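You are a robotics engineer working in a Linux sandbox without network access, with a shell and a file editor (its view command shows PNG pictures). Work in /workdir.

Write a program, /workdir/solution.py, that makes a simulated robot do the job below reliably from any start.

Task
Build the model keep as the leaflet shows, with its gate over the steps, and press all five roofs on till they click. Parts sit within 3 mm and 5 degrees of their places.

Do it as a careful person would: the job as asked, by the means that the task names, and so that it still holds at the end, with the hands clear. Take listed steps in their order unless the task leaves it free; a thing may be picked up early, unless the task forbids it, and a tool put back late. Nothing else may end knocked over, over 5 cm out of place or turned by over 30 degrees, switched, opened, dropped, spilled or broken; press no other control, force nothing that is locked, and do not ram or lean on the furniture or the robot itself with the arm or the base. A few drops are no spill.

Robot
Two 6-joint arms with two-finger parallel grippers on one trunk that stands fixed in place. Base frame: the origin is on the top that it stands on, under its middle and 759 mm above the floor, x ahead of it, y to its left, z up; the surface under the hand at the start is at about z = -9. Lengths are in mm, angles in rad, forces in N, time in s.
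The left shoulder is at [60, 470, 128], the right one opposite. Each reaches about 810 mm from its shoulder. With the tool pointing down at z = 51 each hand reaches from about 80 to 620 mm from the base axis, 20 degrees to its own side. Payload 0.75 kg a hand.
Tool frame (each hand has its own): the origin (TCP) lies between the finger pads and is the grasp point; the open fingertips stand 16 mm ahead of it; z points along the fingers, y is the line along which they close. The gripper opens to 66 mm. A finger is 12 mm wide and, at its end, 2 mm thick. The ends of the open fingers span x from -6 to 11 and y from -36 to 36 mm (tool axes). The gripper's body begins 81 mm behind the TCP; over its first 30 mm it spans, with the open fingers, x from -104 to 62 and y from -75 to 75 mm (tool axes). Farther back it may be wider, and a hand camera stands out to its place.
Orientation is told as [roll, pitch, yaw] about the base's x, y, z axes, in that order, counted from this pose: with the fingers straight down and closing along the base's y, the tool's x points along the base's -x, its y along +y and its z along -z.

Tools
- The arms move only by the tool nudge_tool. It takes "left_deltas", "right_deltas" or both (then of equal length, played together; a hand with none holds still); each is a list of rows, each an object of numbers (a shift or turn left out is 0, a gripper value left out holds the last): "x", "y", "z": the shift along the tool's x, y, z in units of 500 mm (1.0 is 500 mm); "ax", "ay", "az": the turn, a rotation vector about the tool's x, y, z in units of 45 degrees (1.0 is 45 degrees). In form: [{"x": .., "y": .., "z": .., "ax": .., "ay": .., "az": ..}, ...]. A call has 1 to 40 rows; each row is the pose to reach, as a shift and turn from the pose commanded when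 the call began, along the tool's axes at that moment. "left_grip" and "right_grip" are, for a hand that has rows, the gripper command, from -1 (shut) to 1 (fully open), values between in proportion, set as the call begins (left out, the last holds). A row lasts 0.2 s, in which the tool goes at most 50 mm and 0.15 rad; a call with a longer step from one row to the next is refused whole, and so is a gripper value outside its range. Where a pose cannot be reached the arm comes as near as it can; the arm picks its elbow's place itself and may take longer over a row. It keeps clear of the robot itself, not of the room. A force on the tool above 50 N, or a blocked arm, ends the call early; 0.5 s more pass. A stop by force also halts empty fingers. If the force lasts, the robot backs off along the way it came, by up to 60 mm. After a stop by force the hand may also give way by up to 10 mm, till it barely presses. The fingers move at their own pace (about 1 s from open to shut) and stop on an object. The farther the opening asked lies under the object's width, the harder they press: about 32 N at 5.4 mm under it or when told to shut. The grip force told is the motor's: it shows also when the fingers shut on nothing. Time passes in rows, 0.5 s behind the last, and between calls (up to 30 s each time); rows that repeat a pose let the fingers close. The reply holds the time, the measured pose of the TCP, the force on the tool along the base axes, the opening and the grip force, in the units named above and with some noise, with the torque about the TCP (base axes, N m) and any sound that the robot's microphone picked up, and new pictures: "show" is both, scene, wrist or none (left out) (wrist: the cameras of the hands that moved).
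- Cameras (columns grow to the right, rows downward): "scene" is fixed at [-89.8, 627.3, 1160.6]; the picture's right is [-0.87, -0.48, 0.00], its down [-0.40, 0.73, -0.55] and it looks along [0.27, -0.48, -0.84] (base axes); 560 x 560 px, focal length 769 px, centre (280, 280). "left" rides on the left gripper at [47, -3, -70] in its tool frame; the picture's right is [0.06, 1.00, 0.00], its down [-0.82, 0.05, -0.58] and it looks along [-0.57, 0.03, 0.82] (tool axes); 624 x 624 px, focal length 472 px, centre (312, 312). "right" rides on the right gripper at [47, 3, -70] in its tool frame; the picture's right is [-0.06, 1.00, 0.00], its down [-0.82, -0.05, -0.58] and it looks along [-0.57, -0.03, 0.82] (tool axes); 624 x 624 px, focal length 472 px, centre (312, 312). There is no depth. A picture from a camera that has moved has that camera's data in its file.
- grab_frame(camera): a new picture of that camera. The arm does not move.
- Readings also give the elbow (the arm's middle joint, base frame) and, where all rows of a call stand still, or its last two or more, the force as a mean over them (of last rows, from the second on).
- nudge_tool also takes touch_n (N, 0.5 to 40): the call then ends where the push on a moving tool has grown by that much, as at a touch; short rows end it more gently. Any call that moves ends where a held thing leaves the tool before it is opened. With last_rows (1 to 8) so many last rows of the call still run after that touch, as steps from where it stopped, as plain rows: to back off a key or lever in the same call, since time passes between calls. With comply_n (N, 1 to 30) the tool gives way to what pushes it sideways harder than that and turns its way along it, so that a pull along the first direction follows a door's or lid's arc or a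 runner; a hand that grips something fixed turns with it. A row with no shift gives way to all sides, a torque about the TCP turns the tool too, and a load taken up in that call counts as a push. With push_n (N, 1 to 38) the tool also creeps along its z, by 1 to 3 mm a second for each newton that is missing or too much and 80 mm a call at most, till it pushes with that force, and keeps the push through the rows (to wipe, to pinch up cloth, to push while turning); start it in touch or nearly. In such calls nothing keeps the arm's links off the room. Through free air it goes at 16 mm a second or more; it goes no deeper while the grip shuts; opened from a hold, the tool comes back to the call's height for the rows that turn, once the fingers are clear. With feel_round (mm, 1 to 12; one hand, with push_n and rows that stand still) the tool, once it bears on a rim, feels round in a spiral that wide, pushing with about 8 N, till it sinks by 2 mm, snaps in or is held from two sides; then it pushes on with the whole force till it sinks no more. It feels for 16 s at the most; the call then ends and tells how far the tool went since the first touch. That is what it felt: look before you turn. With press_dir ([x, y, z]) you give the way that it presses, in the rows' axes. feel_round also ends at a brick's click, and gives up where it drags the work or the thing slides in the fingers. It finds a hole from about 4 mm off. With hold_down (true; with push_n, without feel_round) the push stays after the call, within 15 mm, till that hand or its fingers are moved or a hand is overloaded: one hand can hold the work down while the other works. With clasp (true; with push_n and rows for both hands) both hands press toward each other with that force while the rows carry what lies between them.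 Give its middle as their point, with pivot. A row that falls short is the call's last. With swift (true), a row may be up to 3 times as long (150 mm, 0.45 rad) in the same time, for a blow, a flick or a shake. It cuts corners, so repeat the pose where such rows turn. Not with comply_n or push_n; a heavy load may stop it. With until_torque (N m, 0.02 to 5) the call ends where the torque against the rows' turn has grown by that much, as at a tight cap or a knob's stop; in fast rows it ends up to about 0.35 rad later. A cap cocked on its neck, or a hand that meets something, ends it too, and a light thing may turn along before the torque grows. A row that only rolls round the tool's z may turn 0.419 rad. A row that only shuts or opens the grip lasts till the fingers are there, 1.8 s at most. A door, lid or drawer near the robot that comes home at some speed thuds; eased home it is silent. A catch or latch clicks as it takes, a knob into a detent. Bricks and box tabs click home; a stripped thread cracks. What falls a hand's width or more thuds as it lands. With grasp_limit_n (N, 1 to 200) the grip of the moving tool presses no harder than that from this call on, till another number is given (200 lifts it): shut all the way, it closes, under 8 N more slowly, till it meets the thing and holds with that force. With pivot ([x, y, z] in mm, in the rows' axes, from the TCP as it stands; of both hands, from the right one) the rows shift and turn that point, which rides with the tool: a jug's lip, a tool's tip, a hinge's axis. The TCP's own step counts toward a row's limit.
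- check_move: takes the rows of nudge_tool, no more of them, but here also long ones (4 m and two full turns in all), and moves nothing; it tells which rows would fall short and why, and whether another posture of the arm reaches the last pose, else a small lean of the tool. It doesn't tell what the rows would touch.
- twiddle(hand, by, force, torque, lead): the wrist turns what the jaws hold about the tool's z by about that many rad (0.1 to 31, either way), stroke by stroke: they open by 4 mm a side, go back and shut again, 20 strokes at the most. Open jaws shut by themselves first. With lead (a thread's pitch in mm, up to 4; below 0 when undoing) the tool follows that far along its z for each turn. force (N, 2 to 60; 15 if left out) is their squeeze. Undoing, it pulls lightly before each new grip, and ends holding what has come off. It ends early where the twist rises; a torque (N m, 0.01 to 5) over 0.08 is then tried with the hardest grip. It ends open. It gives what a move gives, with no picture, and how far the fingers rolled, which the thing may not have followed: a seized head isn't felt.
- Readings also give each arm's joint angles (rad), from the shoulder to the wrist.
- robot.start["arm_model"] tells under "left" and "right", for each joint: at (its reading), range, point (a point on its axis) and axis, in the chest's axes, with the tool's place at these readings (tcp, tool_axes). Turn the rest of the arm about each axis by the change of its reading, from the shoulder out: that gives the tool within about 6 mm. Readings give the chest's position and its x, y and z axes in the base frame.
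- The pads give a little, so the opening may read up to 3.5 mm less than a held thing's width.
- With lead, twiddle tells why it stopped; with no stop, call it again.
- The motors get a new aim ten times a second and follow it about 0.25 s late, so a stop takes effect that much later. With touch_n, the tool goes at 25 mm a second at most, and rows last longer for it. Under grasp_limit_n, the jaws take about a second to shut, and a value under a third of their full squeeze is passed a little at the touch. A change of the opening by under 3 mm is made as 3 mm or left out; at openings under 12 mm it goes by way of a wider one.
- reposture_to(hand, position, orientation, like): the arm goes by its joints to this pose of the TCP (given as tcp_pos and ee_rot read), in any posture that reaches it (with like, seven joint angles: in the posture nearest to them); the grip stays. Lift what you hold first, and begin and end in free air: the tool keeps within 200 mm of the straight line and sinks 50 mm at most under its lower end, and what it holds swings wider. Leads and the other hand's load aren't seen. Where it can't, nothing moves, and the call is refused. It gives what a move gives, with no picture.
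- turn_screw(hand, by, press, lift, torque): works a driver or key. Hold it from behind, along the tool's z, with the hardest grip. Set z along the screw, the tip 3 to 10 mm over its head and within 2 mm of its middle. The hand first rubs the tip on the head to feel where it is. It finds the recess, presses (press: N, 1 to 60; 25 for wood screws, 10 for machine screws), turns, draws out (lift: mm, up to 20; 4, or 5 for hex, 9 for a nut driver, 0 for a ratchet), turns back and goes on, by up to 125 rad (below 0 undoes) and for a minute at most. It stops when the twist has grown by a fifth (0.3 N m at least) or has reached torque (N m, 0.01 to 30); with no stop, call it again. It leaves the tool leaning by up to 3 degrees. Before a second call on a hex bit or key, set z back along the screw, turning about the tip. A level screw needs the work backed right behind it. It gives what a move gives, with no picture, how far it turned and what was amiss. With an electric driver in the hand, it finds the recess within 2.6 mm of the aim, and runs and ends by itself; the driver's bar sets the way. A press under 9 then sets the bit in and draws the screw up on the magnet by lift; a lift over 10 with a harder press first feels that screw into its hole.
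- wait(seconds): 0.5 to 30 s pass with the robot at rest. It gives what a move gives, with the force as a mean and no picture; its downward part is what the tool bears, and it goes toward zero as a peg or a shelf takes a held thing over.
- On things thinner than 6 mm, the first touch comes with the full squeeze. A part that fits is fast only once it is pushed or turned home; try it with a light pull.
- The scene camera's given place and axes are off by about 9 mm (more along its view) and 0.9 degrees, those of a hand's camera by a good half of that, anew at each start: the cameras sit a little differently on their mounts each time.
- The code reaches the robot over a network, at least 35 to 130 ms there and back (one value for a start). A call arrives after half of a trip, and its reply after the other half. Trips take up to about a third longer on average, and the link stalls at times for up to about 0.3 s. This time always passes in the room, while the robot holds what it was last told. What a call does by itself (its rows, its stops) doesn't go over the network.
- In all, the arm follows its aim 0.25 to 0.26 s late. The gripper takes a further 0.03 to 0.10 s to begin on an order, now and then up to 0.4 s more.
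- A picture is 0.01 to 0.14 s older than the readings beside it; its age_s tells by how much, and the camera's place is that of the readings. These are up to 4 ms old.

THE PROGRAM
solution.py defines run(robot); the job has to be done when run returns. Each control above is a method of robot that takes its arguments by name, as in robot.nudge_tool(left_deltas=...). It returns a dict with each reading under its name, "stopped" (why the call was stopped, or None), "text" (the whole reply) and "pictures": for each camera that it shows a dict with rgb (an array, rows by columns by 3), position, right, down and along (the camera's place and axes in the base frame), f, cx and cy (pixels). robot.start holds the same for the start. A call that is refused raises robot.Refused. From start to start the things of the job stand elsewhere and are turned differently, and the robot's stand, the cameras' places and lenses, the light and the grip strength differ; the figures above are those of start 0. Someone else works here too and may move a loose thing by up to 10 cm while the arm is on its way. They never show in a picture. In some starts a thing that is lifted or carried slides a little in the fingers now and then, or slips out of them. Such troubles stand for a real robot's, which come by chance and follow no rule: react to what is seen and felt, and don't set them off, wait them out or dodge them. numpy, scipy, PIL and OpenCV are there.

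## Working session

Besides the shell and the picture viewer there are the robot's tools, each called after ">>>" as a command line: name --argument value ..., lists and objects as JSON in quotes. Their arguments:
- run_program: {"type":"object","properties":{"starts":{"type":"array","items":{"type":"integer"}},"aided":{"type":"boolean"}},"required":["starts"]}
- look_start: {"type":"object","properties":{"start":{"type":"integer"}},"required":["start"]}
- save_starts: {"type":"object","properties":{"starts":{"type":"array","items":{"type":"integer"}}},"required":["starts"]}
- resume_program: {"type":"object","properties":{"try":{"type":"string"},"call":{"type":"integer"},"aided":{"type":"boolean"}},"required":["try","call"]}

Start 0 reads:
time: 0.0
left_tcp_pos: [338.8, 95.8, 203.3]
left_ee_rot: [0.017, 0.016, -0.009]
left_wrist_force: [0.3, -0.1, -0.1]
left_ft_torque: [0.03, 0.02, -0.01]
left_gripper_width: 65.9
left_grip_force: 0.0
left_joint angles: [0.93, 0.4, 0.0, 1.098, 0.002, 1.667, 0.922]
left_elbow: [163.0, 331.8, 380.7]
right_tcp_pos: [320.6, -145.8, 204.3]
right_ee_rot: [-0.016, 0.012, 0.007]
right_wrist_force: [0.4, 0.1, -0.3]
right_ft_torque: [0.03, 0.01, 0.0]
right_gripper_width: 65.9
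right_grip_force: 0.0
right_joint angles: [0.894, 0.208, 0.0, 1.382, 0.0, 1.573, 0.887]
right_elbow: [135.0, -377.1, 408.8]
chest position: [-0.0, -0.1, 127.9]
chest axes: [[1.0, -0.0002, 0.0], [0.0002, 1.0, 0.0], [0.0, 0.0, 1.0]]
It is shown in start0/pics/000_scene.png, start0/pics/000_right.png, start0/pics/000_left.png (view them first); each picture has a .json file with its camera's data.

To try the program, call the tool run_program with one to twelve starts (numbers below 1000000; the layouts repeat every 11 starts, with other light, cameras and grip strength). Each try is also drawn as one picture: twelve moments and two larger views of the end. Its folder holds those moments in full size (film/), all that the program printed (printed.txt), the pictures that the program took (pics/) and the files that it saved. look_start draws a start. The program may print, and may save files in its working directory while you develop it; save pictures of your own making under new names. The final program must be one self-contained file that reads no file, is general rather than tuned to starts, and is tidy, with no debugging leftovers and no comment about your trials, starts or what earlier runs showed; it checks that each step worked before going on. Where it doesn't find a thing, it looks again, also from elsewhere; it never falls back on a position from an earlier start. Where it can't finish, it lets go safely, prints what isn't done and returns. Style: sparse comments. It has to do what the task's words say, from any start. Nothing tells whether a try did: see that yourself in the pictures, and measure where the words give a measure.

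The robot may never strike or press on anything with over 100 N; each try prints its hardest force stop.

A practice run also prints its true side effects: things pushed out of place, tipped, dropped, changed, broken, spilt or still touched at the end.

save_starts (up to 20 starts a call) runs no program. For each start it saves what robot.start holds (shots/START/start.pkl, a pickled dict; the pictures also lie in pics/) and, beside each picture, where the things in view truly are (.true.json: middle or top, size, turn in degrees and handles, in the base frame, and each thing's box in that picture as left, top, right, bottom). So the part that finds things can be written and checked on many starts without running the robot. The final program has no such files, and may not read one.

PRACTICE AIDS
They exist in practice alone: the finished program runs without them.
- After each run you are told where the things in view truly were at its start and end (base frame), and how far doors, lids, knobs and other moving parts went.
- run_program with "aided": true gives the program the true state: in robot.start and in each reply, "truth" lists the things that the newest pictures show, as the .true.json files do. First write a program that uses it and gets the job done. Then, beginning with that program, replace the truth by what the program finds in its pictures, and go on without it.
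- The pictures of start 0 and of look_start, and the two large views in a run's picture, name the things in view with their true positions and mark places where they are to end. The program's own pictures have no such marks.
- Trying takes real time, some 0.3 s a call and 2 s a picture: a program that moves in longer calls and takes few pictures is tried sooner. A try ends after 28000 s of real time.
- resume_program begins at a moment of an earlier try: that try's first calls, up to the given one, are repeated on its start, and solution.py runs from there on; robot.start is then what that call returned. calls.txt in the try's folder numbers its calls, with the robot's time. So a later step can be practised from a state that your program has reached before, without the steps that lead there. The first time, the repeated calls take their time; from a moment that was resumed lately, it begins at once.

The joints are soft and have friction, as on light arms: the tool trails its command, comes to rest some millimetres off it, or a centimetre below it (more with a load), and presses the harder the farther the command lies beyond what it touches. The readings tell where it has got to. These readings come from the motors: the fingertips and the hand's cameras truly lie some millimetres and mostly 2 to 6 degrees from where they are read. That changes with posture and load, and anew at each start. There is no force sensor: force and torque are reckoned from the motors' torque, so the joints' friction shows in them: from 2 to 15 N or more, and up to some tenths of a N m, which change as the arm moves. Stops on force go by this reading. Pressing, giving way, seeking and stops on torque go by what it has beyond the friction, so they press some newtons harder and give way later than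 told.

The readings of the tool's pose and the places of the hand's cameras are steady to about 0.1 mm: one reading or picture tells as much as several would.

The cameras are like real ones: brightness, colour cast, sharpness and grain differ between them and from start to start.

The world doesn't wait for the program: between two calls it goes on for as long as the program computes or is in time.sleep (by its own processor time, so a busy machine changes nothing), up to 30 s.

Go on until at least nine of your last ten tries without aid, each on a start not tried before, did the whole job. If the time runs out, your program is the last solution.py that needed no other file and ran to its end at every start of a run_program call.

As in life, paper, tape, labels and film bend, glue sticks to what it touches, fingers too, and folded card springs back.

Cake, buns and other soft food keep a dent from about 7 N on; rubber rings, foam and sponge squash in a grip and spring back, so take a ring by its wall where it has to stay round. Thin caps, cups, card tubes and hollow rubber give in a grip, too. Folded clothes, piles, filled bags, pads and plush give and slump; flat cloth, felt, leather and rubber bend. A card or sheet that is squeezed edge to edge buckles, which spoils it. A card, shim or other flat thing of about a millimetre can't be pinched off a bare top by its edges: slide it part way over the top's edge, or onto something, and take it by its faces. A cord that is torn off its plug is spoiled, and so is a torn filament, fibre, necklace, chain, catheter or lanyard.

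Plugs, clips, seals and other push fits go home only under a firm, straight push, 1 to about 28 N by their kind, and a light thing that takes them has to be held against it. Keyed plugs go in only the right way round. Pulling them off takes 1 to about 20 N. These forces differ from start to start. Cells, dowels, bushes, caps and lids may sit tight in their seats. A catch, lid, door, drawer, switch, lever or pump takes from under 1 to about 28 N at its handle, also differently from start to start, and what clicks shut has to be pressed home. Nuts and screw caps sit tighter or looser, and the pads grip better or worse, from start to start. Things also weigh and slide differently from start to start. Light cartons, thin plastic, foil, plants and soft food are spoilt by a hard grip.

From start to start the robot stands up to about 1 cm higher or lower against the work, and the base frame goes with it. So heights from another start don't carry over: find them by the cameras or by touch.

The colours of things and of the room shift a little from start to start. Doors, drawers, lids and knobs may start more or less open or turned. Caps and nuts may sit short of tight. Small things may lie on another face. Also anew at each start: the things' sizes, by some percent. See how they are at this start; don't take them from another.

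```bash
cd /workdir; ls -laR . | head -50; cat start0/pics/*.json; nproc; free -g; python3 -V
```

```text
.:
total 16
drwxr-xr-x  4 agent agent 4096 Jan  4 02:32 .
drwxr-xr-x 22 root  root  4096 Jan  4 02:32 ..
drwxr-xr-x  2 agent agent 4096 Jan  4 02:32 pics
drwxr-xr-x  3 agent agent 4096 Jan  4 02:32 start0

./pics:
total 8
drwxr-xr-x 2 agent agent 4096 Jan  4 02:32 .
drwxr-xr-x 4 agent agent 4096 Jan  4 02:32 ..

./start0:
total 12
drwxr-xr-x 3 agent agent 4096 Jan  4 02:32 .
drwxr-xr-x 4 agent agent 4096 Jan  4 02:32 ..
drwxr-xr-x 2 agent agent 4096 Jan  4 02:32 pics

./start0/pics:
total 1628
drwxr-xr-x 2 agent agent   4096 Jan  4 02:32 .
drwxr-xr-x 3 agent agent   4096 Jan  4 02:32 ..
-rw-r--r-- 1 agent agent    194 Jan  1  1970 000_left.json
-rw-r--r-- 1 agent agent 490999 Jan  1  1970 000_left.png
-rw-r--r-- 1 agent agent    197 Jan  1  1970 000_right.json
-rw-r--r-- 1 agent agent 636984 Jan  1  1970 000_right.png
-rw-r--r-- 1 agent agent    197 Jan  1  1970 000_scene.json
-rw-r--r-- 1 agent agent 516019 Jan  1  1970 000_scene.png
{"position": [292.2, 91.9, 274.9], "right": [-0.0507, 0.9985, 0.0173], "down": [0.8253, 0.0321, 0.5638], "along": [0.5624, 0.0429, -0.8257], "f": 472.4, "cx": 312.0, "cy": 312.0, "age_s": 0.025}{"position": [273.1, -142.5, 274.7], "right": [0.0534, 0.9985, -0.0175], "down": [0.8233, -0.0341, 0.5666], "along": [0.565, -0.0447, -0.8238], "f": 472.4, "cx": 312.0, "cy": 312.0, "age_s": 0.032}{"position": [-89.8, 627.3, 1160.6], "right": [-0.8749, -0.4843, 0.0], "down": [-0.4045, 0.7309, -0.5497], "along": [0.2662, -0.4809, -0.8354], "f": 769.3, "cx": 280.0, "cy": 280.0, "age_s": 0.048}2
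               total        used        free      shared  buff/cache   available
Mem:               3           0           3           0           0           3
Swap:              0           0           0
Python 3.13.15
```

View /workdir/start0/pics/000_scene.png

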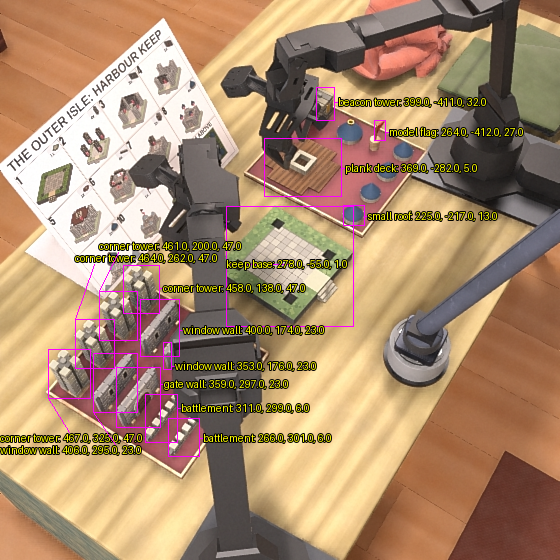

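View /workdir/start0/pics/000_right.png

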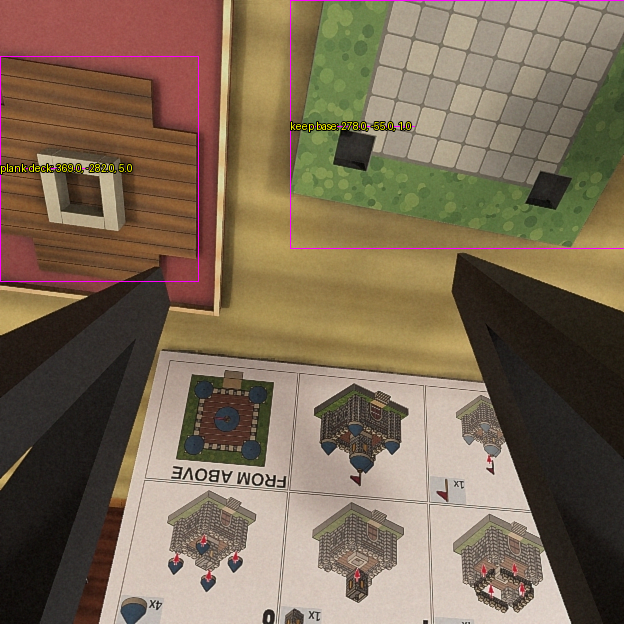

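View /workdir/start0/pics/000_left.png

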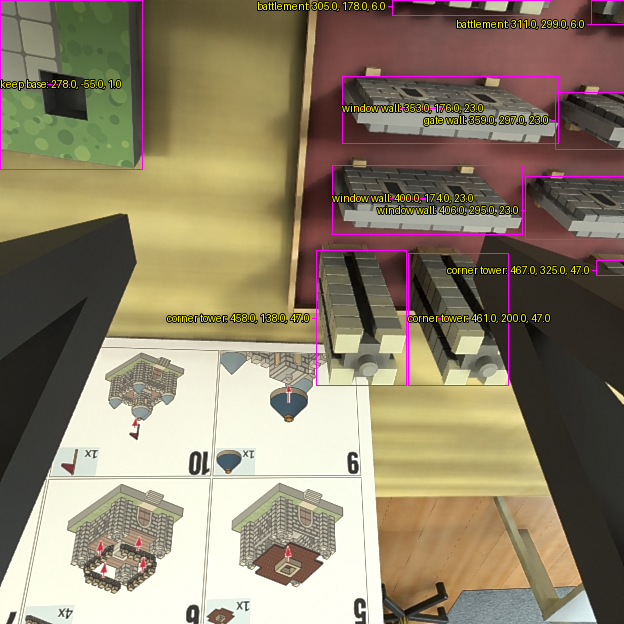

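>>> save_starts --starts '[0,1,2,3,4,5,6,7,8,9,10,11,12,13,14,15,16,17,18,19]'

```text
shots/0: start.pkl, pics/000_scene.true.json, pics/000_right.true.json, pics/000_left.true.json
shots/1: start.pkl, pics/000_scene.true.json, pics/000_right.true.json, pics/000_left.true.json
shots/2: start.pkl, pics/000_scene.true.json, pics/000_right.true.json, pics/000_left.true.json
shots/3: start.pkl, pics/000_scene.true.json, pics/000_right.true.json, pics/000_left.true.json
shots/4: start.pkl, pics/000_scene.true.json, pics/000_right.true.json, pics/000_left.true.json
shots/5: start.pkl, pics/000_scene.true.json, pics/000_right.true.json, pics/000_left.true.json
shots/6: start.pkl, pics/000_scene.true.json, pics/000_right.true.json, pics/000_left.true.json
shots/7: start.pkl, pics/000_scene.true.json, pics/000_right.true.json, pics/000_left.true.json
shots/8: start.pkl, pics/000_scene.true.json, pics/000_right.true.json, pics/000_left.true.json
shots/9: start.pkl, pics/000_scene.true.json, pics/000_right.true.json, pics/000_left.true.json
shots/10: start.pkl, pics/000_scene.true.json, pics/000_right.true.json, pics/000_left.true.json
shots/11: start.pkl, pics/000_scene.true.json, pics/000_right.true.json, pics/000_left.true.json
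shots/12: start.pkl, pics/000_scene.true.json, pics/000_right.true.json, pics/000_left.true.json
shots/13: start.pkl, pics/000_scene.true.json, pics/000_right.true.json, pics/000_left.true.json
shots/14: start.pkl, pics/000_scene.true.json, pics/000_right.true.json, pics/000_left.true.json
shots/15: start.pkl, pics/000_scene.true.json, pics/000_right.true.json, pics/000_left.true.json
shots/16: start.pkl, pics/000_scene.true.json, pics/000_right.true.json, pics/000_left.true.json
shots/17: start.pkl, pics/000_scene.true.json, pics/000_right.true.json, pics/000_left.true.json
shots/18: start.pkl, pics/000_scene.true.json, pics/000_right.true.json, pics/000_left.true.json
shots/19: start.pkl, pics/000_scene.true.json, pics/000_right.true.json, pics/000_left.true.json
```

```bash
cd /workdir; ls shots/0 shots/0/pics; cat shots/0/pics/000_scene.true.json; echo; cat shots/0/pics/000_left.true.json; python3 -c "
import pickle
s=pickle.load(open('shots/0/start.pkl','rb'))
for k,v in s.items():
    if k!='pictures': print(k,':',v)
for k,v in s['pictures'].items():
    print(k,{a:(b if a!='rgb' else b.shape) for a,b in v.items()})
"; pip list 2>/dev/null; which gcc g++ cc
```

```text
shots/0:
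pics
start.pkl

shots/0/pics:
000_left.json
000_left.png
000_left.true.json
000_right.json
000_right.png
000_right.true.json
000_scene.json
000_scene.png
000_scene.true.json
{"time_s": 0.0, "things": [{"name": "keep base", "centre": [278.0, -55.0, 1.0], "size": [180.0, 197.0, 21.0], "yaw": -98.0, "tilt": 0, "foot_top_z": [-9.0, 11.0], "box": [226, 206, 353, 326]}, {"name": "corner tower", "centre": [467.0, 325.0, 47.0], "size": [34.0, 34.0, 104.0], "yaw": -93.0, "tilt": 0, "foot_top_z": [-5.0, 99.0], "box": [48, 349, 90, 398]}, {"name": "corner tower", "centre": [464.0, 262.0, 47.0], "size": [34.0, 34.0, 104.0], "yaw": -93.0, "tilt": 0, "foot_top_z": [-5.0, 99.0], "box": [75, 319, 114, 368]}, {"name": "corner tower", "centre": [461.0, 200.0, 47.0], "size": [34.0, 34.0, 104.0], "yaw": -93.0, "tilt": 0, "foot_top_z": [-5.0, 99.0], "box": [99, 291, 137, 340]}, {"name": "corner tower", "centre": [458.0, 138.0, 47.0], "size": [34.0, 34.0, 104.0], "yaw": -93.0, "tilt": 0, "foot_top_z": [-5.0, 99.0], "box": [123, 265, 159, 313]}, {"name": "gate wall", "centre": [359.0, 297.0, 23.0], "size": [93.0, 17.0, 55.0], "yaw": -93.0, "tilt": 0, "foot_top_z": [-5.0, 50.0], "box": [116, 367, 160, 427]}, {"name": "battlement", "centre": [311.0, 299.0, 6.0], "size": [93.0, 11.0, 21.0], "yaw": -93.0, "tilt": 0, "foot_top_z": [-5.0, 16.0], "box": [145, 394, 177, 442]}, {"name": "window wall", "centre": [353.0, 176.0, 23.0], "size": [93.0, 13.0, 55.0], "yaw": -93.0, "tilt": 0, "foot_top_z": [-5.0, 50.0], "box": [163, 342, 171, 369]}, {"name": "battlement", "centre": [305.0, 178.0, 6.0], "size": [93.0, 11.0, 21.0], "yaw": -93.0, "tilt": 0, "foot_top_z": [-5.0, 16.0]}, {"name": "window wall", "centre": [406.0, 295.0, 23.0], "size": [93.0, 13.0, 55.0], "yaw": -93.0, "tilt": 0, "foot_top_z": [-5.0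, 50.0], "box": [93, 353, 137, 412]}, {"name": "battlement", "centre": [266.0, 301.0, 6.0], "size": [93.0, 11.0, 21.0], "yaw": -93.0, "tilt": 0, "foot_top_z": [-5.0, 16.0], "box": [168, 418, 199, 456]}, {"name": "window wall", "centre": [400.0, 174.0, 23.0], "size": [93.0, 13.0, 55.0], "yaw": -93.0, "tilt": 0, "foot_top_z": [-5.0, 50.0], "box": [140, 299, 179, 356]}, {"name": "plank deck", "centre": [369.0, -282.0, 5.0], "size": [130.0, 130.0, 19.0], "yaw": -95.0, "tilt": 0, "foot_top_z": [-5.0, 14.0], "box": [264, 138, 341, 196]}, {"name": "beacon tower", "centre": [399.0, -411.0, 32.0], "size": [42.0, 42.0, 74.0], "yaw": -95.0, "tilt": 0, "foot_top_z": [-5.0, 69.0], "box": [316, 87, 334, 120]}, {"name": "model flag", "centre": [264.0, -412.0, 27.0], "size": [31.0, 5.0, 59.0], "yaw": -95.0, "tilt": 2, "foot_top_z": [-3.0, 57.0], "box": [374, 120, 385, 140]}, {"name": "small roof", "centre": [225.0, -217.0, 13.0], "size": [40.0, 40.0, 36.0], "yaw": -95.0, "tilt": 0, "foot_top_z": [-5.0, 31.0], "box": [343, 205, 364, 225]}]}
{"time_s": 0.0, "things": [{"name": "keep base", "centre": [278.0, -55.0, 1.0], "size": [180.0, 197.0, 21.0], "yaw": -98.0, "tilt": 0, "foot_top_z": [-9.0, 11.0], "box": [0, 0, 142, 169]}, {"name": "corner tower", "centre": [467.0, 325.0, 47.0], "size": [34.0, 34.0, 104.0], "yaw": -93.0, "tilt": 0, "foot_top_z": [-5.0, 99.0], "box": [596, 260, 624, 275]}, {"name": "corner tower", "centre": [464.0, 262.0, 47.0], "size": [34.0, 34.0, 104.0], "yaw": -93.0, "tilt": 0, "foot_top_z": [-5.0, 99.0]}, {"name": "corner tower", "centre": [461.0, 200.0, 47.0], "size": [34.0, 34.0, 104.0], "yaw": -93.0, "tilt": 0, "foot_top_z": [-5.0, 99.0], "box": [408, 253, 508, 385]}, {"name": "corner tower", "centre": [458.0, 138.0, 47.0], "size": [34.0, 34.0, 104.0], "yaw": -93.0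, "tilt": 0, "foot_top_z": [-5.0, 99.0], "box": [316, 250, 406, 385]}, {"name": "gate wall", "centre": [359.0, 297.0, 23.0], "size": [93.0, 17.0, 55.0], "yaw": -93.0, "tilt": 0, "foot_top_z": [-5.0, 50.0], "box": [555, 92, 624, 149]}, {"name": "battlement", "centre": [311.0, 299.0, 6.0], "size": [93.0, 11.0, 21.0], "yaw": -93.0, "tilt": 0, "foot_top_z": [-5.0, 16.0], "box": [591, 0, 624, 24]}, {"name": "window wall", "centre": [353.0, 176.0, 23.0], "size": [93.0, 13.0, 55.0], "yaw": -93.0, "tilt": 0, "foot_top_z": [-5.0, 50.0], "box": [342, 76, 558, 143]}, {"name": "battlement", "centre": [305.0, 178.0, 6.0], "size": [93.0, 11.0, 21.0], "yaw": -93.0, "tilt": 0, "foot_top_z": [-5.0, 16.0], "box": [392, 0, 551, 15]}, {"name": "window wall", "centre": [406.0, 295.0, 23.0], "size": [93.0, 13.0, 55.0], "yaw": -93.0, "tilt": 0, "foot_top_z": [-5.0, 50.0], "box": [525, 176, 624, 239]}, {"name": "battlement", "centre": [266.0, 301.0, 6.0], "size": [93.0, 11.0, 21.0], "yaw": -93.0, "tilt": 0, "foot_top_z": [-5.0, 16.0]}, {"name": "window wall", "centre": [400.0, 174.0, 23.0], "size": [93.0, 13.0, 55.0], "yaw": -93.0, "tilt": 0, "foot_top_z": [-5.0, 50.0], "box": [332, 165, 522, 234]}, {"name": "plank deck", "centre": [369.0, -282.0, 5.0], "size": [130.0, 130.0, 19.0], "yaw": -95.0, "tilt": 0, "foot_top_z": [-5.0, 14.0]}, {"name": "beacon tower", "centre": [399.0, -411.0, 32.0], "size": [42.0, 42.0, 74.0], "yaw": -95.0, "tilt": 0, "foot_top_z": [-5.0, 69.0]}, {"name": "model flag", "centre": [264.0, -412.0, 27.0], "size": [31.0, 5.0, 59.0], "yaw": -95.0, "tilt": 2, "foot_top_z": [-3.0, 57.0]}, {"name": "small roof", "centre": [225.0, -217.0, 13.0], "size": [40.0, 40.0, 36.0], "yaw": -95.0, "tilt": 0, "foot_top_z": [-5.0, 31.0]}]}stopped : None
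text : time: 0.0
left_tcp_pos: [338.8, 95.8, 203.3]
left_ee_rot: [0.017, 0.016, -0.009]
left_wrist_force: [0.3, -0.1, -0.1]
left_ft_torque: [0.03, 0.02, -0.01]
left_gripper_width: 65.9
left_grip_force: 0.0
left_joint angles: [0.93, 0.4, 0.0, 1.098, 0.002, 1.667, 0.922]
left_elbow: [163.0, 331.8, 380.7]
right_tcp_pos: [320.6, -145.8, 204.3]
right_ee_rot: [-0.016, 0.012, 0.007]
right_wrist_force: [0.4, 0.1, -0.3]
right_ft_torque: [0.03, 0.01, 0.0]
right_gripper_width: 65.9
right_grip_force: 0.0
right_joint angles: [0.894, 0.208, 0.0, 1.382, 0.0, 1.573, 0.887]
right_elbow: [135.0, -377.1, 408.8]
chest position: [-0.0, -0.1, 127.9]
chest axes: [[1.0, -0.0002, 0.0], [0.0002, 1.0, 0.0], [0.0, 0.0, 1.0]]
time : 0.0
left_tcp_pos : [338.8, 95.8, 203.3]
left_ee_rot : [0.017, 0.016, -0.009]
left_wrist_force : [0.3, -0.1, -0.1]
left_ft_torque : [0.03, 0.02, -0.01]
left_gripper_width : 65.9
left_grip_force : 0.0
left_joint angles : [0.93, 0.4, 0.0, 1.098, 0.002, 1.667, 0.922]
left_elbow : [163.0, 331.8, 380.7]
right_tcp_pos : [320.6, -145.8, 204.3]
right_ee_rot : [-0.016, 0.012, 0.007]
right_wrist_force : [0.4, 0.1, -0.3]
right_ft_torque : [0.03, 0.01, 0.0]
right_gripper_width : 65.9
right_grip_force : 0.0
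right_joint angles : [0.894, 0.208, 0.0, 1.382, 0.0, 1.573, 0.887]
right_elbow : [135.0, -377.1, 408.8]
chest position : [-0.0, -0.1, 127.9]
chest axes : [[1.0, -0.0002, 0.0], [0.0002, 1.0, 0.0], [0.0, 0.0, 1.0]]
arm_model : {'left': {'at': [0.92956, 0.40038, 0.0, 1.09764, 0.00227, 1.66679, 0.92084], 'range': [[-3.05433, 3.05433], [-1.81514, 1.22173], [0.0, 0.0], [0.03491, 3.10669], [-3.05433, 3.05433], [-1.8326, 2.19911], [-3.05433, 3.05433]], 'point': [[60.0, 470.0, -48.0], [60.0, 470.0, 0.0], [60.0, 470.0, 0.0], [162.8, 332.3, 253.1], [282.1, 172.5, 267.6], [341.7, 92.6, 274.9], [340.1, 94.4, 170.2]], 'axis': [[0.0, 0.0, -1.0], [0.8014, 0.5981, 0.0], [0.0, 0.0, 0.0], [0.8014, 0.5981, 0.0], [-0.5966, 0.7993, -0.0727], [0.8015, 0.598, -0.0023], [0.0158, -0.0173, 0.9997]], 'slides': [False, False, False, False, False, False, False], 'tcp': [338.7, 96.0, 75.2], 'tool_axes': [[-0.9999, 0.008, 0.0151], [0.0082, 0.9998, 0.0171], [-0.015, 0.0173, -0.9997]]}, 'right': {'at': [0.89431, 0.20682, 0.0, 1.38195, -0.00035, 1.57307, 0.88663], 'range': [[-3.05433, 3.05433], [-1.81514, 1.22173], [0.0, 0.0], [0.03491, 3.10669], [-3.05433, 3.05433], [-1.8326, 2.19911], [-3.05433, 3.05433]], 'point': [[60.0, -470.0, -48.0], [60.0, -470.0, 0.0], [60.0, -470.0, 0.0], [135.1, -376.5, 281.4], [260.3, -220.6, 277.8], [322.8, -142.6, 276.0], [321.5, -144.3, 171.3]], 'axis': [[0.0, 0.0, 1.0], [-0.7798, 0.6261, 0.0], [0.0, 0.0, 0.0], [-0.7798, 0.6261, 0.0], [0.626, 0.7797, -0.0179], [-0.7798, 0.6261, -0.0003], [-0.0124, -0.016, -0.9998]], 'slides': [False, False, False, False, False, False, False], 'tcp': [320.4, -145.8, 76.3], 'tool_axes': [[-0.9999, -0.0069, 0.0117], [-0.0071, 0.9998, -0.0159], [-0.0116, -0.016, -0.9998]]}}
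scene {'position': array([ -89.8,  627.3, 1160.6]), 'right': array([-0.8749, -0.4843,  0.    ]), 'down': array([-0.4045,  0.7309, -0.5497]), 'along': array([ 0.2662, -0.4809, -0.8354]), 'f': 769.3, 'cx': 280.0, 'cy': 280.0, 'age_s': 0.048, 'rgb': (560, 560, 3)}
right {'position': array([ 273.1, -142.5,  274.7]), 'right': array([ 0.0534,  0.9985, -0.0175]), 'down': array([ 0.8233, -0.0341,  0.5666]), 'along': array([ 0.565 , -0.0447, -0.8238]), 'f': 472.4, 'cx': 312.0, 'cy': 312.0, 'age_s': 0.032, 'rgb': (624, 624, 3)}
left {'position': array([292.2,  91.9, 274.9]), 'right': array([-0.0507,  0.9985,  0.0173]), 'down': array([0.8253, 0.0321, 0.5638]), 'along': array([ 0.5624,  0.0429, -0.8257]), 'f': 472.4, 'cx': 312.0, 'cy': 312.0, 'age_s': 0.025, 'rgb': (624, 624, 3)}which: no gcc in (/usr/local/sbin:/usr/local/bin:/usr/sbin:/usr/bin:/sbin:/bin)
which: no g++ in (/usr/local/sbin:/usr/local/bin:/usr/sbin:/usr/bin:/sbin:/bin)
which: no cc in (/usr/local/sbin:/usr/local/bin:/usr/sbin:/usr/bin:/sbin:/bin)
```

```bash
cd /workdir; python3 -c "
import pickle, numpy as np
from PIL import Image
ims=[pickle.load(open(f'shots/{i}/start.pkl','rb'))['pictures']['scene']['rgb'] for i in range(12)]
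Image.fromarray(np.vstack([np.hstack(ims[i*3:i*3+3]) for i in range(2)])).save('pics/a.png')
Image.fromarray(np.vstack([np.hstack(ims[i*3:i*3+3]) for i in range(2,4)])).save('pics/b.png')
"
```

```text
(no output)
```

View /workdir/pics/a.png

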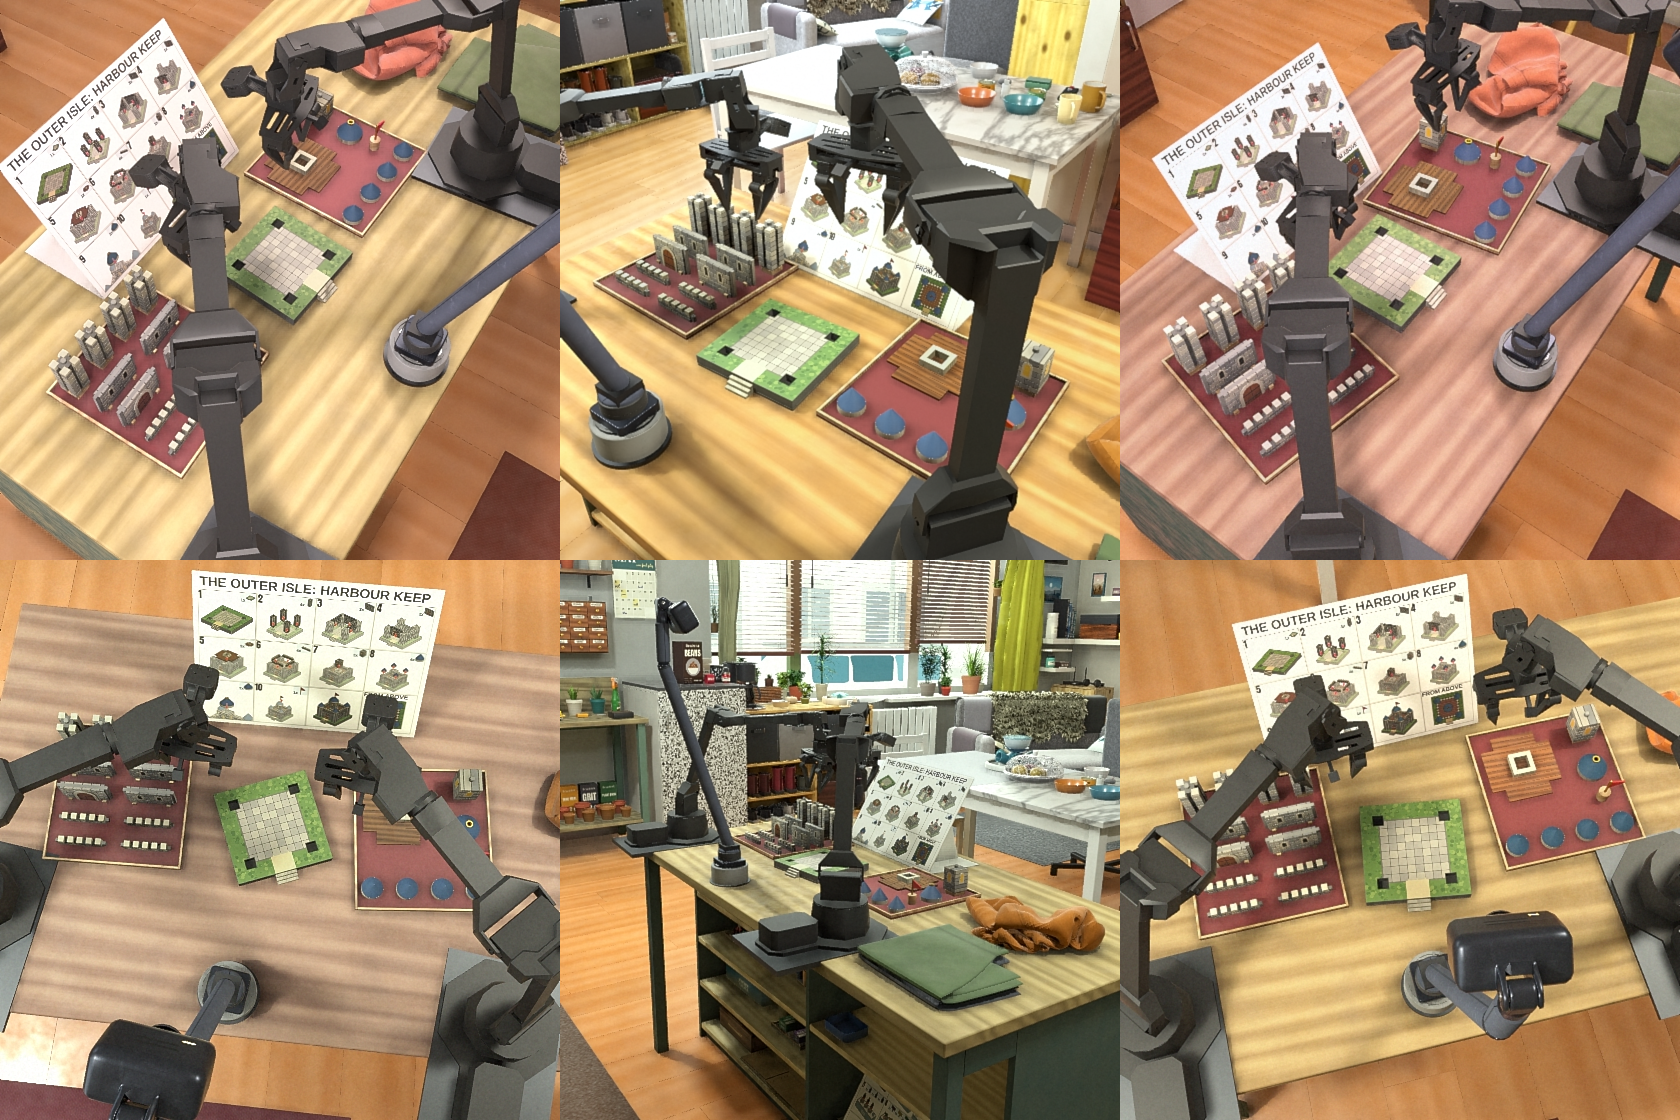

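View /workdir/pics/b.png

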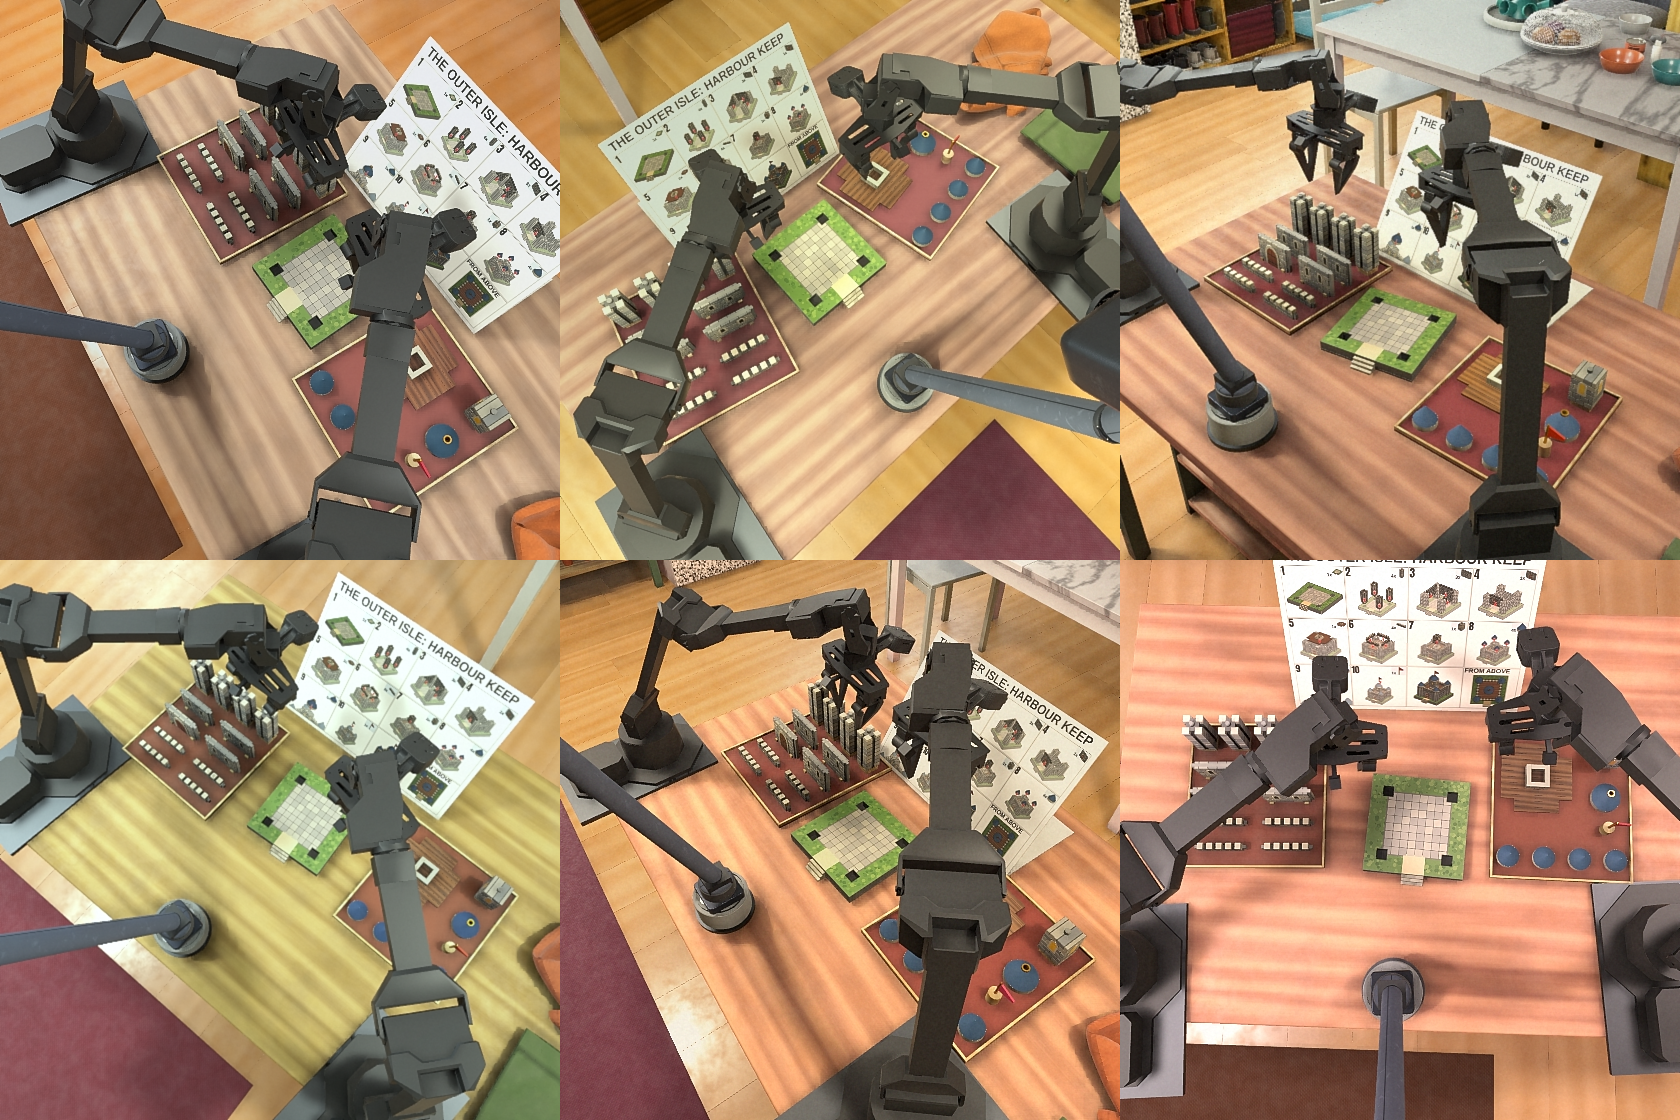

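>>> look_start --start 1

```text
time: 0.0
left_tcp_pos: [343.6, 76.0, 205.5]
left_ee_rot: [0.02, 0.014, -0.009]
left_wrist_force: [1.0, 0.0, 0.4]
left_ft_torque: [-0.01, -0.03, 0.02]
left_gripper_width: 65.9
left_grip_force: 0.1
left_joint angles: [0.946, 0.487, 0.0, 0.951, 0.0, 1.728, 0.937]
left_elbow: [173.0, 314.0, 365.0]
right_tcp_pos: [286.4, -207.0, 289.7]
right_ee_rot: [-0.016, 0.014, 0.003]
right_wrist_force: [0.4, -0.2, 0.1]
right_ft_torque: [0.01, -0.01, 0.0]
right_gripper_width: 65.9
right_grip_force: 0.0
right_joint angles: [0.859, -0.005, 0.0, 1.372, 0.002, 1.798, 0.855]
right_elbow: [98.0, -425.9, 428.1]
chest position: [0.0, -0.1, 128.1]
chest axes: [[1.0, -0.0002, 0.0], [0.0002, 1.0, 0.0], [0.0, 0.0, 1.0]]
pictures: runs/002_start1/pics/000_scene.png, runs/002_start1/pics/000_right.png, runs/002_start1/pics/000_left.png
```

```bash
mkdir -p /workdir/dev; cd /workdir; cat > dev/lib0.py <<'E'
import pickle, time
import numpy as np
from scipy.spatial.transform import Rotation as Rot
R0 = np.diag([-1.0, 1.0, -1.0])
def rot_of(rpy): return Rot.from_euler('xyz', rpy).as_matrix() @ R0
LOG = []
class Arm:
    def __init__(s, robot, side):
        s.r, s.side = robot, side
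        s.take(robot.start)
        s.cp = s.p.copy(); s.cR = R0.copy()
    def take(s, o):
        s.o = o
        s.p = np.array(o[s.side + '_tcp_pos'], float); s.R = rot_of(o[s.side + '_ee_rot'])
    def go(s, p=None, R=None, grip=None, show=None, step=30, hold=1, tag='', **kw):
        p = s.cp if p is None else np.array(p, float); R = s.cR if R is None else R
        d = s.cR.T @ (p - s.cp); w = Rot.from_matrix(s.cR.T @ R).as_rotvec()
        n = int(max(1, np.ceil(np.linalg.norm(d) / step), np.ceil(np.linalg.norm(w) / 0.12)))
        fr = [(i + 1) / n for i in range(n)] + [1] * hold
        rows = [dict(zip(['x', 'y', 'z', 'ax', 'ay', 'az'], map(float, np.r_[d * f / 500, w * f / (np.pi / 4)]))) for f in fr]
        a = {s.side + '_deltas': rows}
        if grip is not None: a[s.side + '_grip'] = grip
        if show: a['show'] = show
        o = s.r.nudge_tool(**a, **kw)
        s.cp, s.cR = p, R
        s.take(o)
        LOG.append(dict(side=s.side, cp=p, cR=R, o=o, tag=tag))
        print(len(LOG), tag, s.side, 'cmd', p.round(1), 'err', (s.p - p).round(1), np.degrees(Rot.from_matrix(s.R @ R.T).as_rotvec()).round(2), 'F', o[s.side + '_wrist_force'], 'w', o[s.side + '_gripper_width'], o['stopped'], 't', o['time'])
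        return o
def dump():
    pickle.dump(LOG, open('log.pkl', 'wb'))
def E(r=0, p=0, y=0): return rot_of(np.radians([r, p, y]))
E
cat dev/lib0.py > solution.py; cat >> solution.py <<'E'
def run(robot):
    import os, sys, cv2, scipy
    print(sys.version, np.__version__, cv2.__version__, scipy.__version__, os.cpu_count())
    L, R = Arm(robot, 'left'), Arm(robot, 'right')
    R.go([280, -300, 230], E(), show='wrist')
    o = L.go([330, 40, 240], E(0, -35), show='wrist'); print(o['text']); print({k: v for k, v in o.items() if k not in ('pictures', 'text')})
    L.go([400, 50, 230], E(0, -35), show='wrist')
    L.go([400, -70, 230], E(0, -35), show='wrist')
    L.go([380, -70, 150], E(0, -35), show='wrist')
    L.go([380, 20, 170], E(0, -35), show='wrist')
    L.go([220, -55, 170], E(0, 0), show='wrist')
    L.go([250, -55, 170], E(0, 25), show='wrist')
    L.go([170, -55, 80], E(0, 0), show='wrist')
    L.go([220, -55, 200], E(0, 0))
    L.go([240, 230, 220], E(0, 0), show='wrist')
    L.go([300, 230, 220], E(0, 25), show='wrist')
    L.go([430, 200, 135], E(0, 0), show='wrist')
    L.go([460, 200, 135], E(0, 30), show='wrist')
    L.go([400, 200, 135], E(0, 0))
    L.go([400, 232, 90], E(0, -15), show='wrist')
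    L.go([330, 297, 85], E(0, 0), show='wrist')
    L.go([310, 297, 55], E(0, -15), show='wrist')
    L.go([310, 176, 55], E(0, -15), show='wrist')
    L.go([240, 178, 45], E(0, 0), show='wrist')
    L.go([330, 178, 120], E(0, 0))
    L.go([330, 360, 120], E(0, 0, -90), show='wrist')
    L.go([330, 370, 70], E(0, 0, -90), show='wrist')
    L.go([280, 300, 220], E(0, 0, 0))
    R.go([200, -320, 220], E(), show='wrist')
    R.go([270, -320, 220], E(0, 25), show='wrist')
    R.go([330, -282, 70], E(), show='wrist')
    R.go([350, -411, 110], E(), show='wrist')
    R.go([390, -411, 110], E(0, 30), show='wrist')
    R.go([300, -411, 100], E(), show='wrist')
    R.go([230, -411, 100], E(), show='wrist')
    R.go([200, -217, 100], E())
    R.go([195, -217, 45], E(), show='wrist')
    R.go([170, -217, 35], E(0, -30), show='wrist')
    R.go([200, -217, 120], E())
    R.go([300, -350, 100], E(0, 0, -90), show='wrist')
    R.go([280, -300, 220], E(), show='both')
    dump()
E
```

```text
(no output)
```

>>> run_program --starts '[0]' --aided true

```text
start 0: the program ran to its end; ended at 70 s after 37 calls; force stops 0; side effects: none; picture: runs/003_start0/film.png
truly, at the start (base frame, mm): keep base middle [278.0, -55.0, 1.0], turned -98.0 degrees; corner tower middle [467.0, 325.0, 47.0], turned -93.0 degrees; corner tower middle [464.0, 262.0, 47.0], turned -93.0 degrees; corner tower middle [461.0, 200.0, 47.0], turned -93.0 degrees; corner tower middle [458.0, 138.0, 47.0], turned -93.0 degrees; gate wall middle [359.0, 297.0, 23.0], turned -93.0 degrees; battlement middle [311.0, 299.0, 6.0], turned -93.0 degrees; window wall middle [353.0, 176.0, 23.0], turned -93.0 degrees; battlement middle [305.0, 178.0, 6.0], turned -93.0 degrees; window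 wall middle [406.0, 295.0, 23.0], turned -93.0 degrees; battlement middle [266.0, 301.0, 6.0], turned -93.0 degrees; window wall middle [400.0, 174.0, 23.0], turned -93.0 degrees; plank deck middle [369.0, -282.0, 5.0], turned -95.0 degrees; beacon tower middle [399.0, -411.0, 32.0], turned -95.0 degrees; model flag middle [264.0, -412.0, 27.0], turned -95.0 degrees; small roof middle [225.0, -217.0, 13.0], turned -95.0 degrees
truly, at the end (base frame, mm): keep base middle [278.0, -55.0, 1.0], turned -98.0 degrees; corner tower middle [467.0, 325.0, 47.0], turned -93.0 degrees; corner tower middle [464.0, 262.0, 47.0], turned -93.0 degrees; corner tower middle [461.0, 200.0, 47.0], turned -93.0 degrees; corner tower middle [458.0, 138.0, 47.0], turned -93.0 degrees; gate wall middle [359.0, 297.0, 23.0], turned -93.0 degrees; battlement middle [311.0, 299.0, 6.0], turned -93.0 degrees; window wall middle [353.0, 176.0, 23.0], turned -93.0 degrees; battlement middle [305.0, 178.0, 6.0], turned -93.0 degrees; window wall middle [406.0, 295.0, 23.0], turned -93.0 degrees; battlement middle [266.0, 301.0, 6.0], turned -93.0 degrees; window wall middle [400.0, 174.0, 23.0], turned -93.0 degrees; battlement middle [260.0, 181.0, 6.0], turned -93.0 degrees; plank deck middle [369.0, -282.0, 5.0], turned -95.0 degrees; beacon tower middle [399.0, -411.0, 32.0], turned -95.0 degrees; model flag middle [264.0, -412.0, 27.0], turned -95.0 degrees
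0.58] F [4.7, -3.7, 0.1] w 65.9 None t 26.6
16  left cmd [400. 232.  90.] err [-0.2 46.2 -0.3] [ 0.68  1.47 -0.52] F [4.0, -2.4, -1.0] w 65.9 None t 28.0
17  left cmd [330. 297.  85.] err [ 0.  43.6  2.6] [ 0.06  0.92 -0.57] F [3.7, -2.1, -0.3] w 65.9 None t 29.6
18  left cmd [310. 297.  55.] err [ 1.3 46.3  3.2] [ 0.28  0.9  -0.33] F [3.8, -1.2, -0.8] w 65.9 None t 30.9
19  left cmd [310. 176.  55.] err [-2.7 51.4  2.3] [ 0.61  0.62 -0.41] F [-1.2, 3.4, -0.5] w 65.9 None t 32.7
20  left cmd [240. 178.  45.] err [ 2.  46.3  1.1] [ 0.69  0.51 -0.12] F [2.3, -2.7, -1.6] w 65.9 None t 34.1
21  left cmd [330. 178. 120.] err [-5.9 47.5  2.4] [ 0.63  0.8  -0.58] F [-3.3, 2.1, -1.1] w 65.9 None t 35.7
22  left cmd [330. 360. 120.] err [ 1.9 44.4  2.1] [ 0.12  0.92 -0.47] F [3.5, -1.7, 0.2] w 65.9 None t 39.2
23  left cmd [330. 370.  70.] err [ 1.2 44.4  3.8] [-0.11  0.12 -0.58] F [0.2, -1.2, 0.8] w 65.9 None t 40.5
24  left cmd [280. 300. 220.] err [ 0.1 48.6 -0.5] [ 0.52  1.37 -0.58] F [1.0, 1.0, -2.5] w 65.9 None t 44.1
25  right cmd [ 200. -320.  220.] err [2.1 0.2 2.9] [-0.52  0.4   0.29] F [2.1, 1.3, 1.9] w 65.9 None t 45.6
26  right cmd [ 270. -320.  220.] err [-1.6 -0.8  2.9] [-0.52  0.55  0.24] F [-3.9, -0.6, -1.6] w 65.9 None t 47.2
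27  right cmd [ 330. -282.   70.] err [-0.8 -2.5  8.6] [-0.06  0.17  0.17] F [0.6, -0.4, 1.5] w 65.9 None t 49.2
28  right cmd [ 350. -411.  110.] err [-2.1  0.2 -0.8] [-0.29  1.37  0.4 ] F [2.4, 0.3, -1.0] w 65.9 None t 51.0
29  right cmd [ 390. -411.  110.] err [-3.7  1.   2.4] [-0.25  0.77  0.55] F [-5.0, -0.2, -1.0] w 65.9 None t 52.7
30  right cmd [ 300. -411.  100.] err [-1.  -1.8  2.7] [-0.17  1.09  0.17] F [3.6, -0.3, 0.9] w 65.9 None t 54.5
31  right cmd [ 230. -411.  100.] err [1.9 0.  4. ] [-0.12  0.63  0.23] F [4.2, -0.3, 0.7] w 65.9 None t 55.9
32  right cmd [ 200. -217.  100.] err [ 0.2 -5.4  1.4] [-0.98  0.63  0.23] F [-1.7, -3.5, -0.4] w 65.9 None t 58.1
33  right cmd [ 195. -217.   45.] err [3.7 0.3 6.3] [-0.23  0.23  0.12] F [1.1, -0.6, 1.7] w 65.9 None t 59.2
34  right cmd [ 170. -217.   35.] err [ 1.8 -0.1  6.4] [-0.1   0.38  0.06] F [1.1, 0.1, 1.5] w 65.9 None t 61.0
35  right cmd [ 200. -217.  120.] err [-2.1 -4.4  2.6] [-0.8   0.17  0.52] F [-1.4, -2.9, -1.6] w 65.9 None t 62.8
36  right cmd [ 300. -350.  100.] err [-2.4  0.8  4.3] [-0.29  0.51  1.19] F [-1.1, -0.3, 0.6] w 65.9 None t 66.4
37  right cmd [ 280. -300.  220.] err [ 0.4 -2.5  1.2] [-0.8   1.03 -0.16] F [-1.7, -2.1, -1.9] w 65.9 None t 70.0
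```

```bash
cd /workdir; ls runs/003_start0 runs/003_start0/pics | head -30; cut -c1-400 runs/003_start0/printed.txt | head -42; head -5 runs/003_start0/calls.txt | cut -c1-300
```

```text
runs/003_start0:
calls.txt
film
film.png
log.pkl
pics
printed.txt
solution.py

runs/003_start0/pics:
000_left.json
000_left.png
000_right.json
000_right.png
000_scene.json
000_scene.png
001_right.json
001_right.png
002_left.json
002_left.png
003_left.json
003_left.png
005_left.json
005_left.png
006_left.json
006_left.png
007_left.json
007_left.png
008_left.json
008_left.png
3.13.15 (main, Aug  5 2026, 12:25:43) [GCC 15.3.0] 2.3.5 4.12.0 1.16.1 2
1  right cmd [ 280. -300.  230.] err [3.6 3.2 0.3] [-0.69  0.8   0.41] F [1.6, 2.3, 1.2] w 65.9 None t 2.0
2  left cmd [330.  40. 240.] err [ 1.2 -2.8 -5.9] [ 1.77  1.17 -0.64] F [2.5, -5.2, 1.6] w 65.9 None t 4.0
time: 4.0
left_tcp_pos: [331.2, 37.2, 234.1]
left_ee_rot: [0.037, -0.59, -0.032]
left_wrist_force: [2.5, -5.2, 1.6]
left_ft_torque: [0.08, 0.11, -0.04]
left_gripper_width: 65.9
left_grip_force: 0.2
left_joint angles: [1.22, 0.375, 0.0, 1.147, -0.562, 1.438, 1.222]
left_elbow: [116.9, 314.9, 385.1]
right_tcp_pos: [283.5, -296.8, 230.3]
right_ee_rot: [-0.012, 0.014, 0.007]
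right_wrist_force: [2.4, 2.5, 1.6]
right_ft_torque: [0.0, -0.05, -0.05]
right_gripper_width: 65.9
right_grip_force: 0.0
right_joint angles: [0.66, -0.241, 0.0, 1.822, 0.0, 1.578, 0.653]
right_elbow: [49.0, -478.1, 434.1]
left joints allow a turn about the tool's z of: [4.189, -1.745]
chest position: [-0.0, -0.1, 127.9]
chest axes: [[1.0, 0.0, 0.0], [0.0, 1.0, 0.0], [0.0, 0.0, 1.0]]
{'stopped': None, 'time': 4.0, 'left_tcp_pos': [331.2, 37.2, 234.1], 'left_ee_rot': [0.037, -0.59, -0.032], 'left_wrist_force': [2.5, -5.2, 1.6], 'left_ft_torque': [0.08, 0.11, -0.04], 'left_gripper_width': 65.9, 'left_grip_force': 0.2, 'left_joint angles': [1.22, 0.375, 0.0, 1.147, -0.562, 1.438, 1.222], 'left_elbow': [116.9, 314.9, 385.1], 'right_tcp_pos': [283.5, -296.8, 230.3], 'right_ee_rot':
3  left cmd [400.  50. 230.] err [-2.1  0.1 -1.1] [ 1.1   1.01 -0.34] F [-3.9, 5.3, -1.7] w 65.9 None t 5.3
4  left cmd [400. -70. 230.] err [ 0.  47.6 -6.4] [ 1.34  1.3  -0.3 ] F [-1.7, 3.1, -0.6] w 65.9 None t 6.6
5  left cmd [380. -70. 150.] err [  0.6  47.2 -14.8] [ 2.1   1.33 -0.41] F [4.1, -8.8, 0.7] w 65.9 None t 8.1
6  left cmd [380.  20. 170.] err [-2.1 45.1 -5.4] [ 1.49  1.4  -0.72] F [2.9, -5.3, 0.1] w 65.9 None t 9.7
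7  left cmd [220. -55. 170.] err [-1.2 51.  -0.5] [ 1.09  0.17 -0.69] F [-1.5, 6.6, -1.6] w 65.9 None t 11.7
8  left cmd [250. -55. 170.] err [-2.2 47.6 -0.3] [ 0.99  0.21 -0.75] F [-4.2, 8.3, -2.4] w 65.9 None t 13.2
9  left cmd [170. -55.  80.] err [-2.5 50.9 -7.8] [ 1.73  0.79 -1.04] F [1.6, -6.6, -0.4] w 65.9 None t 15.0
10  left cmd [220. -55. 200.] err [-4.  47.5  1.1] [ 0.98  0.57 -0.41] F [-2.7, 7.1, -3.4] w 65.9 None t 16.8
11  left cmd [240. 230. 220.] err [-0.1 44.9  3.5] [ 0.29  0.74 -0.52] F [1.9, -2.2, 1.2] w 65.9 None t 19.5
12  left cmd [300. 230. 220.] err [-1.5 48.3  3. ] [ 0.73  0.73 -0.46] F [-3.7, 2.6, -1.5] w 65.9 None t 21.1
13  left cmd [430. 200. 135.] err [-2.2 47.9  1.7] [ 0.52  1.49 -0.12] F [-3.8, 2.3, -1.1] w 65.9 None t 23.1
14  left cmd [460. 200. 135.] err [-2.2 44.1  0.8] [ 0.45  0.99 -1.06] F [-8.2, 3.4, -1.4] w 65.9 None t 24.9
15  left cmd [400. 200. 135.] err [ 0.9 48.  -1.9] [ 0.58  1.37 -0.58] F [4.7, -3.7, 0.1] w 65.9 None t 26.6
16  left cmd [400. 232.  90.] err [-0.2 46.2 -0.3] [ 0.68  1.47 -0.52] F [4.0, -2.4, -1.0] w 65.9 None t 28.0
17  left cmd [330. 297.  85.] err [ 0.  43.6  2.6] [ 0.06  0.92 -0.57] F [3.7, -2.1, -0.3] w 65.9 None t 29.6
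18  left cmd [310. 297.  55.] err [ 1.3 46.3  3.2] [ 0.28  0.9  -0.33] F [3.8, -1.2, -0.8] w 65.9 None t 30.9
19  left cmd [310. 176.  55.] err [-2.7 51.4  2.3] [ 0.61  0.62 -0.41] F [-1.2, 3.4, -0.5] w 65.9 None t 32.7
20  left cmd [240. 178.  45.] err [ 2.  46.3  1.1] [ 0.69  0.51 -0.12] F [2.3, -2.7, -1.6] w 65.9 None t 34.1
1 2.0 s nudge_tool
2 4.0 s nudge_tool
3 5.3 s nudge_tool
4 6.6 s nudge_tool
5 8.1 s nudge_tool
```

View /workdir/runs/003_start0/film.png

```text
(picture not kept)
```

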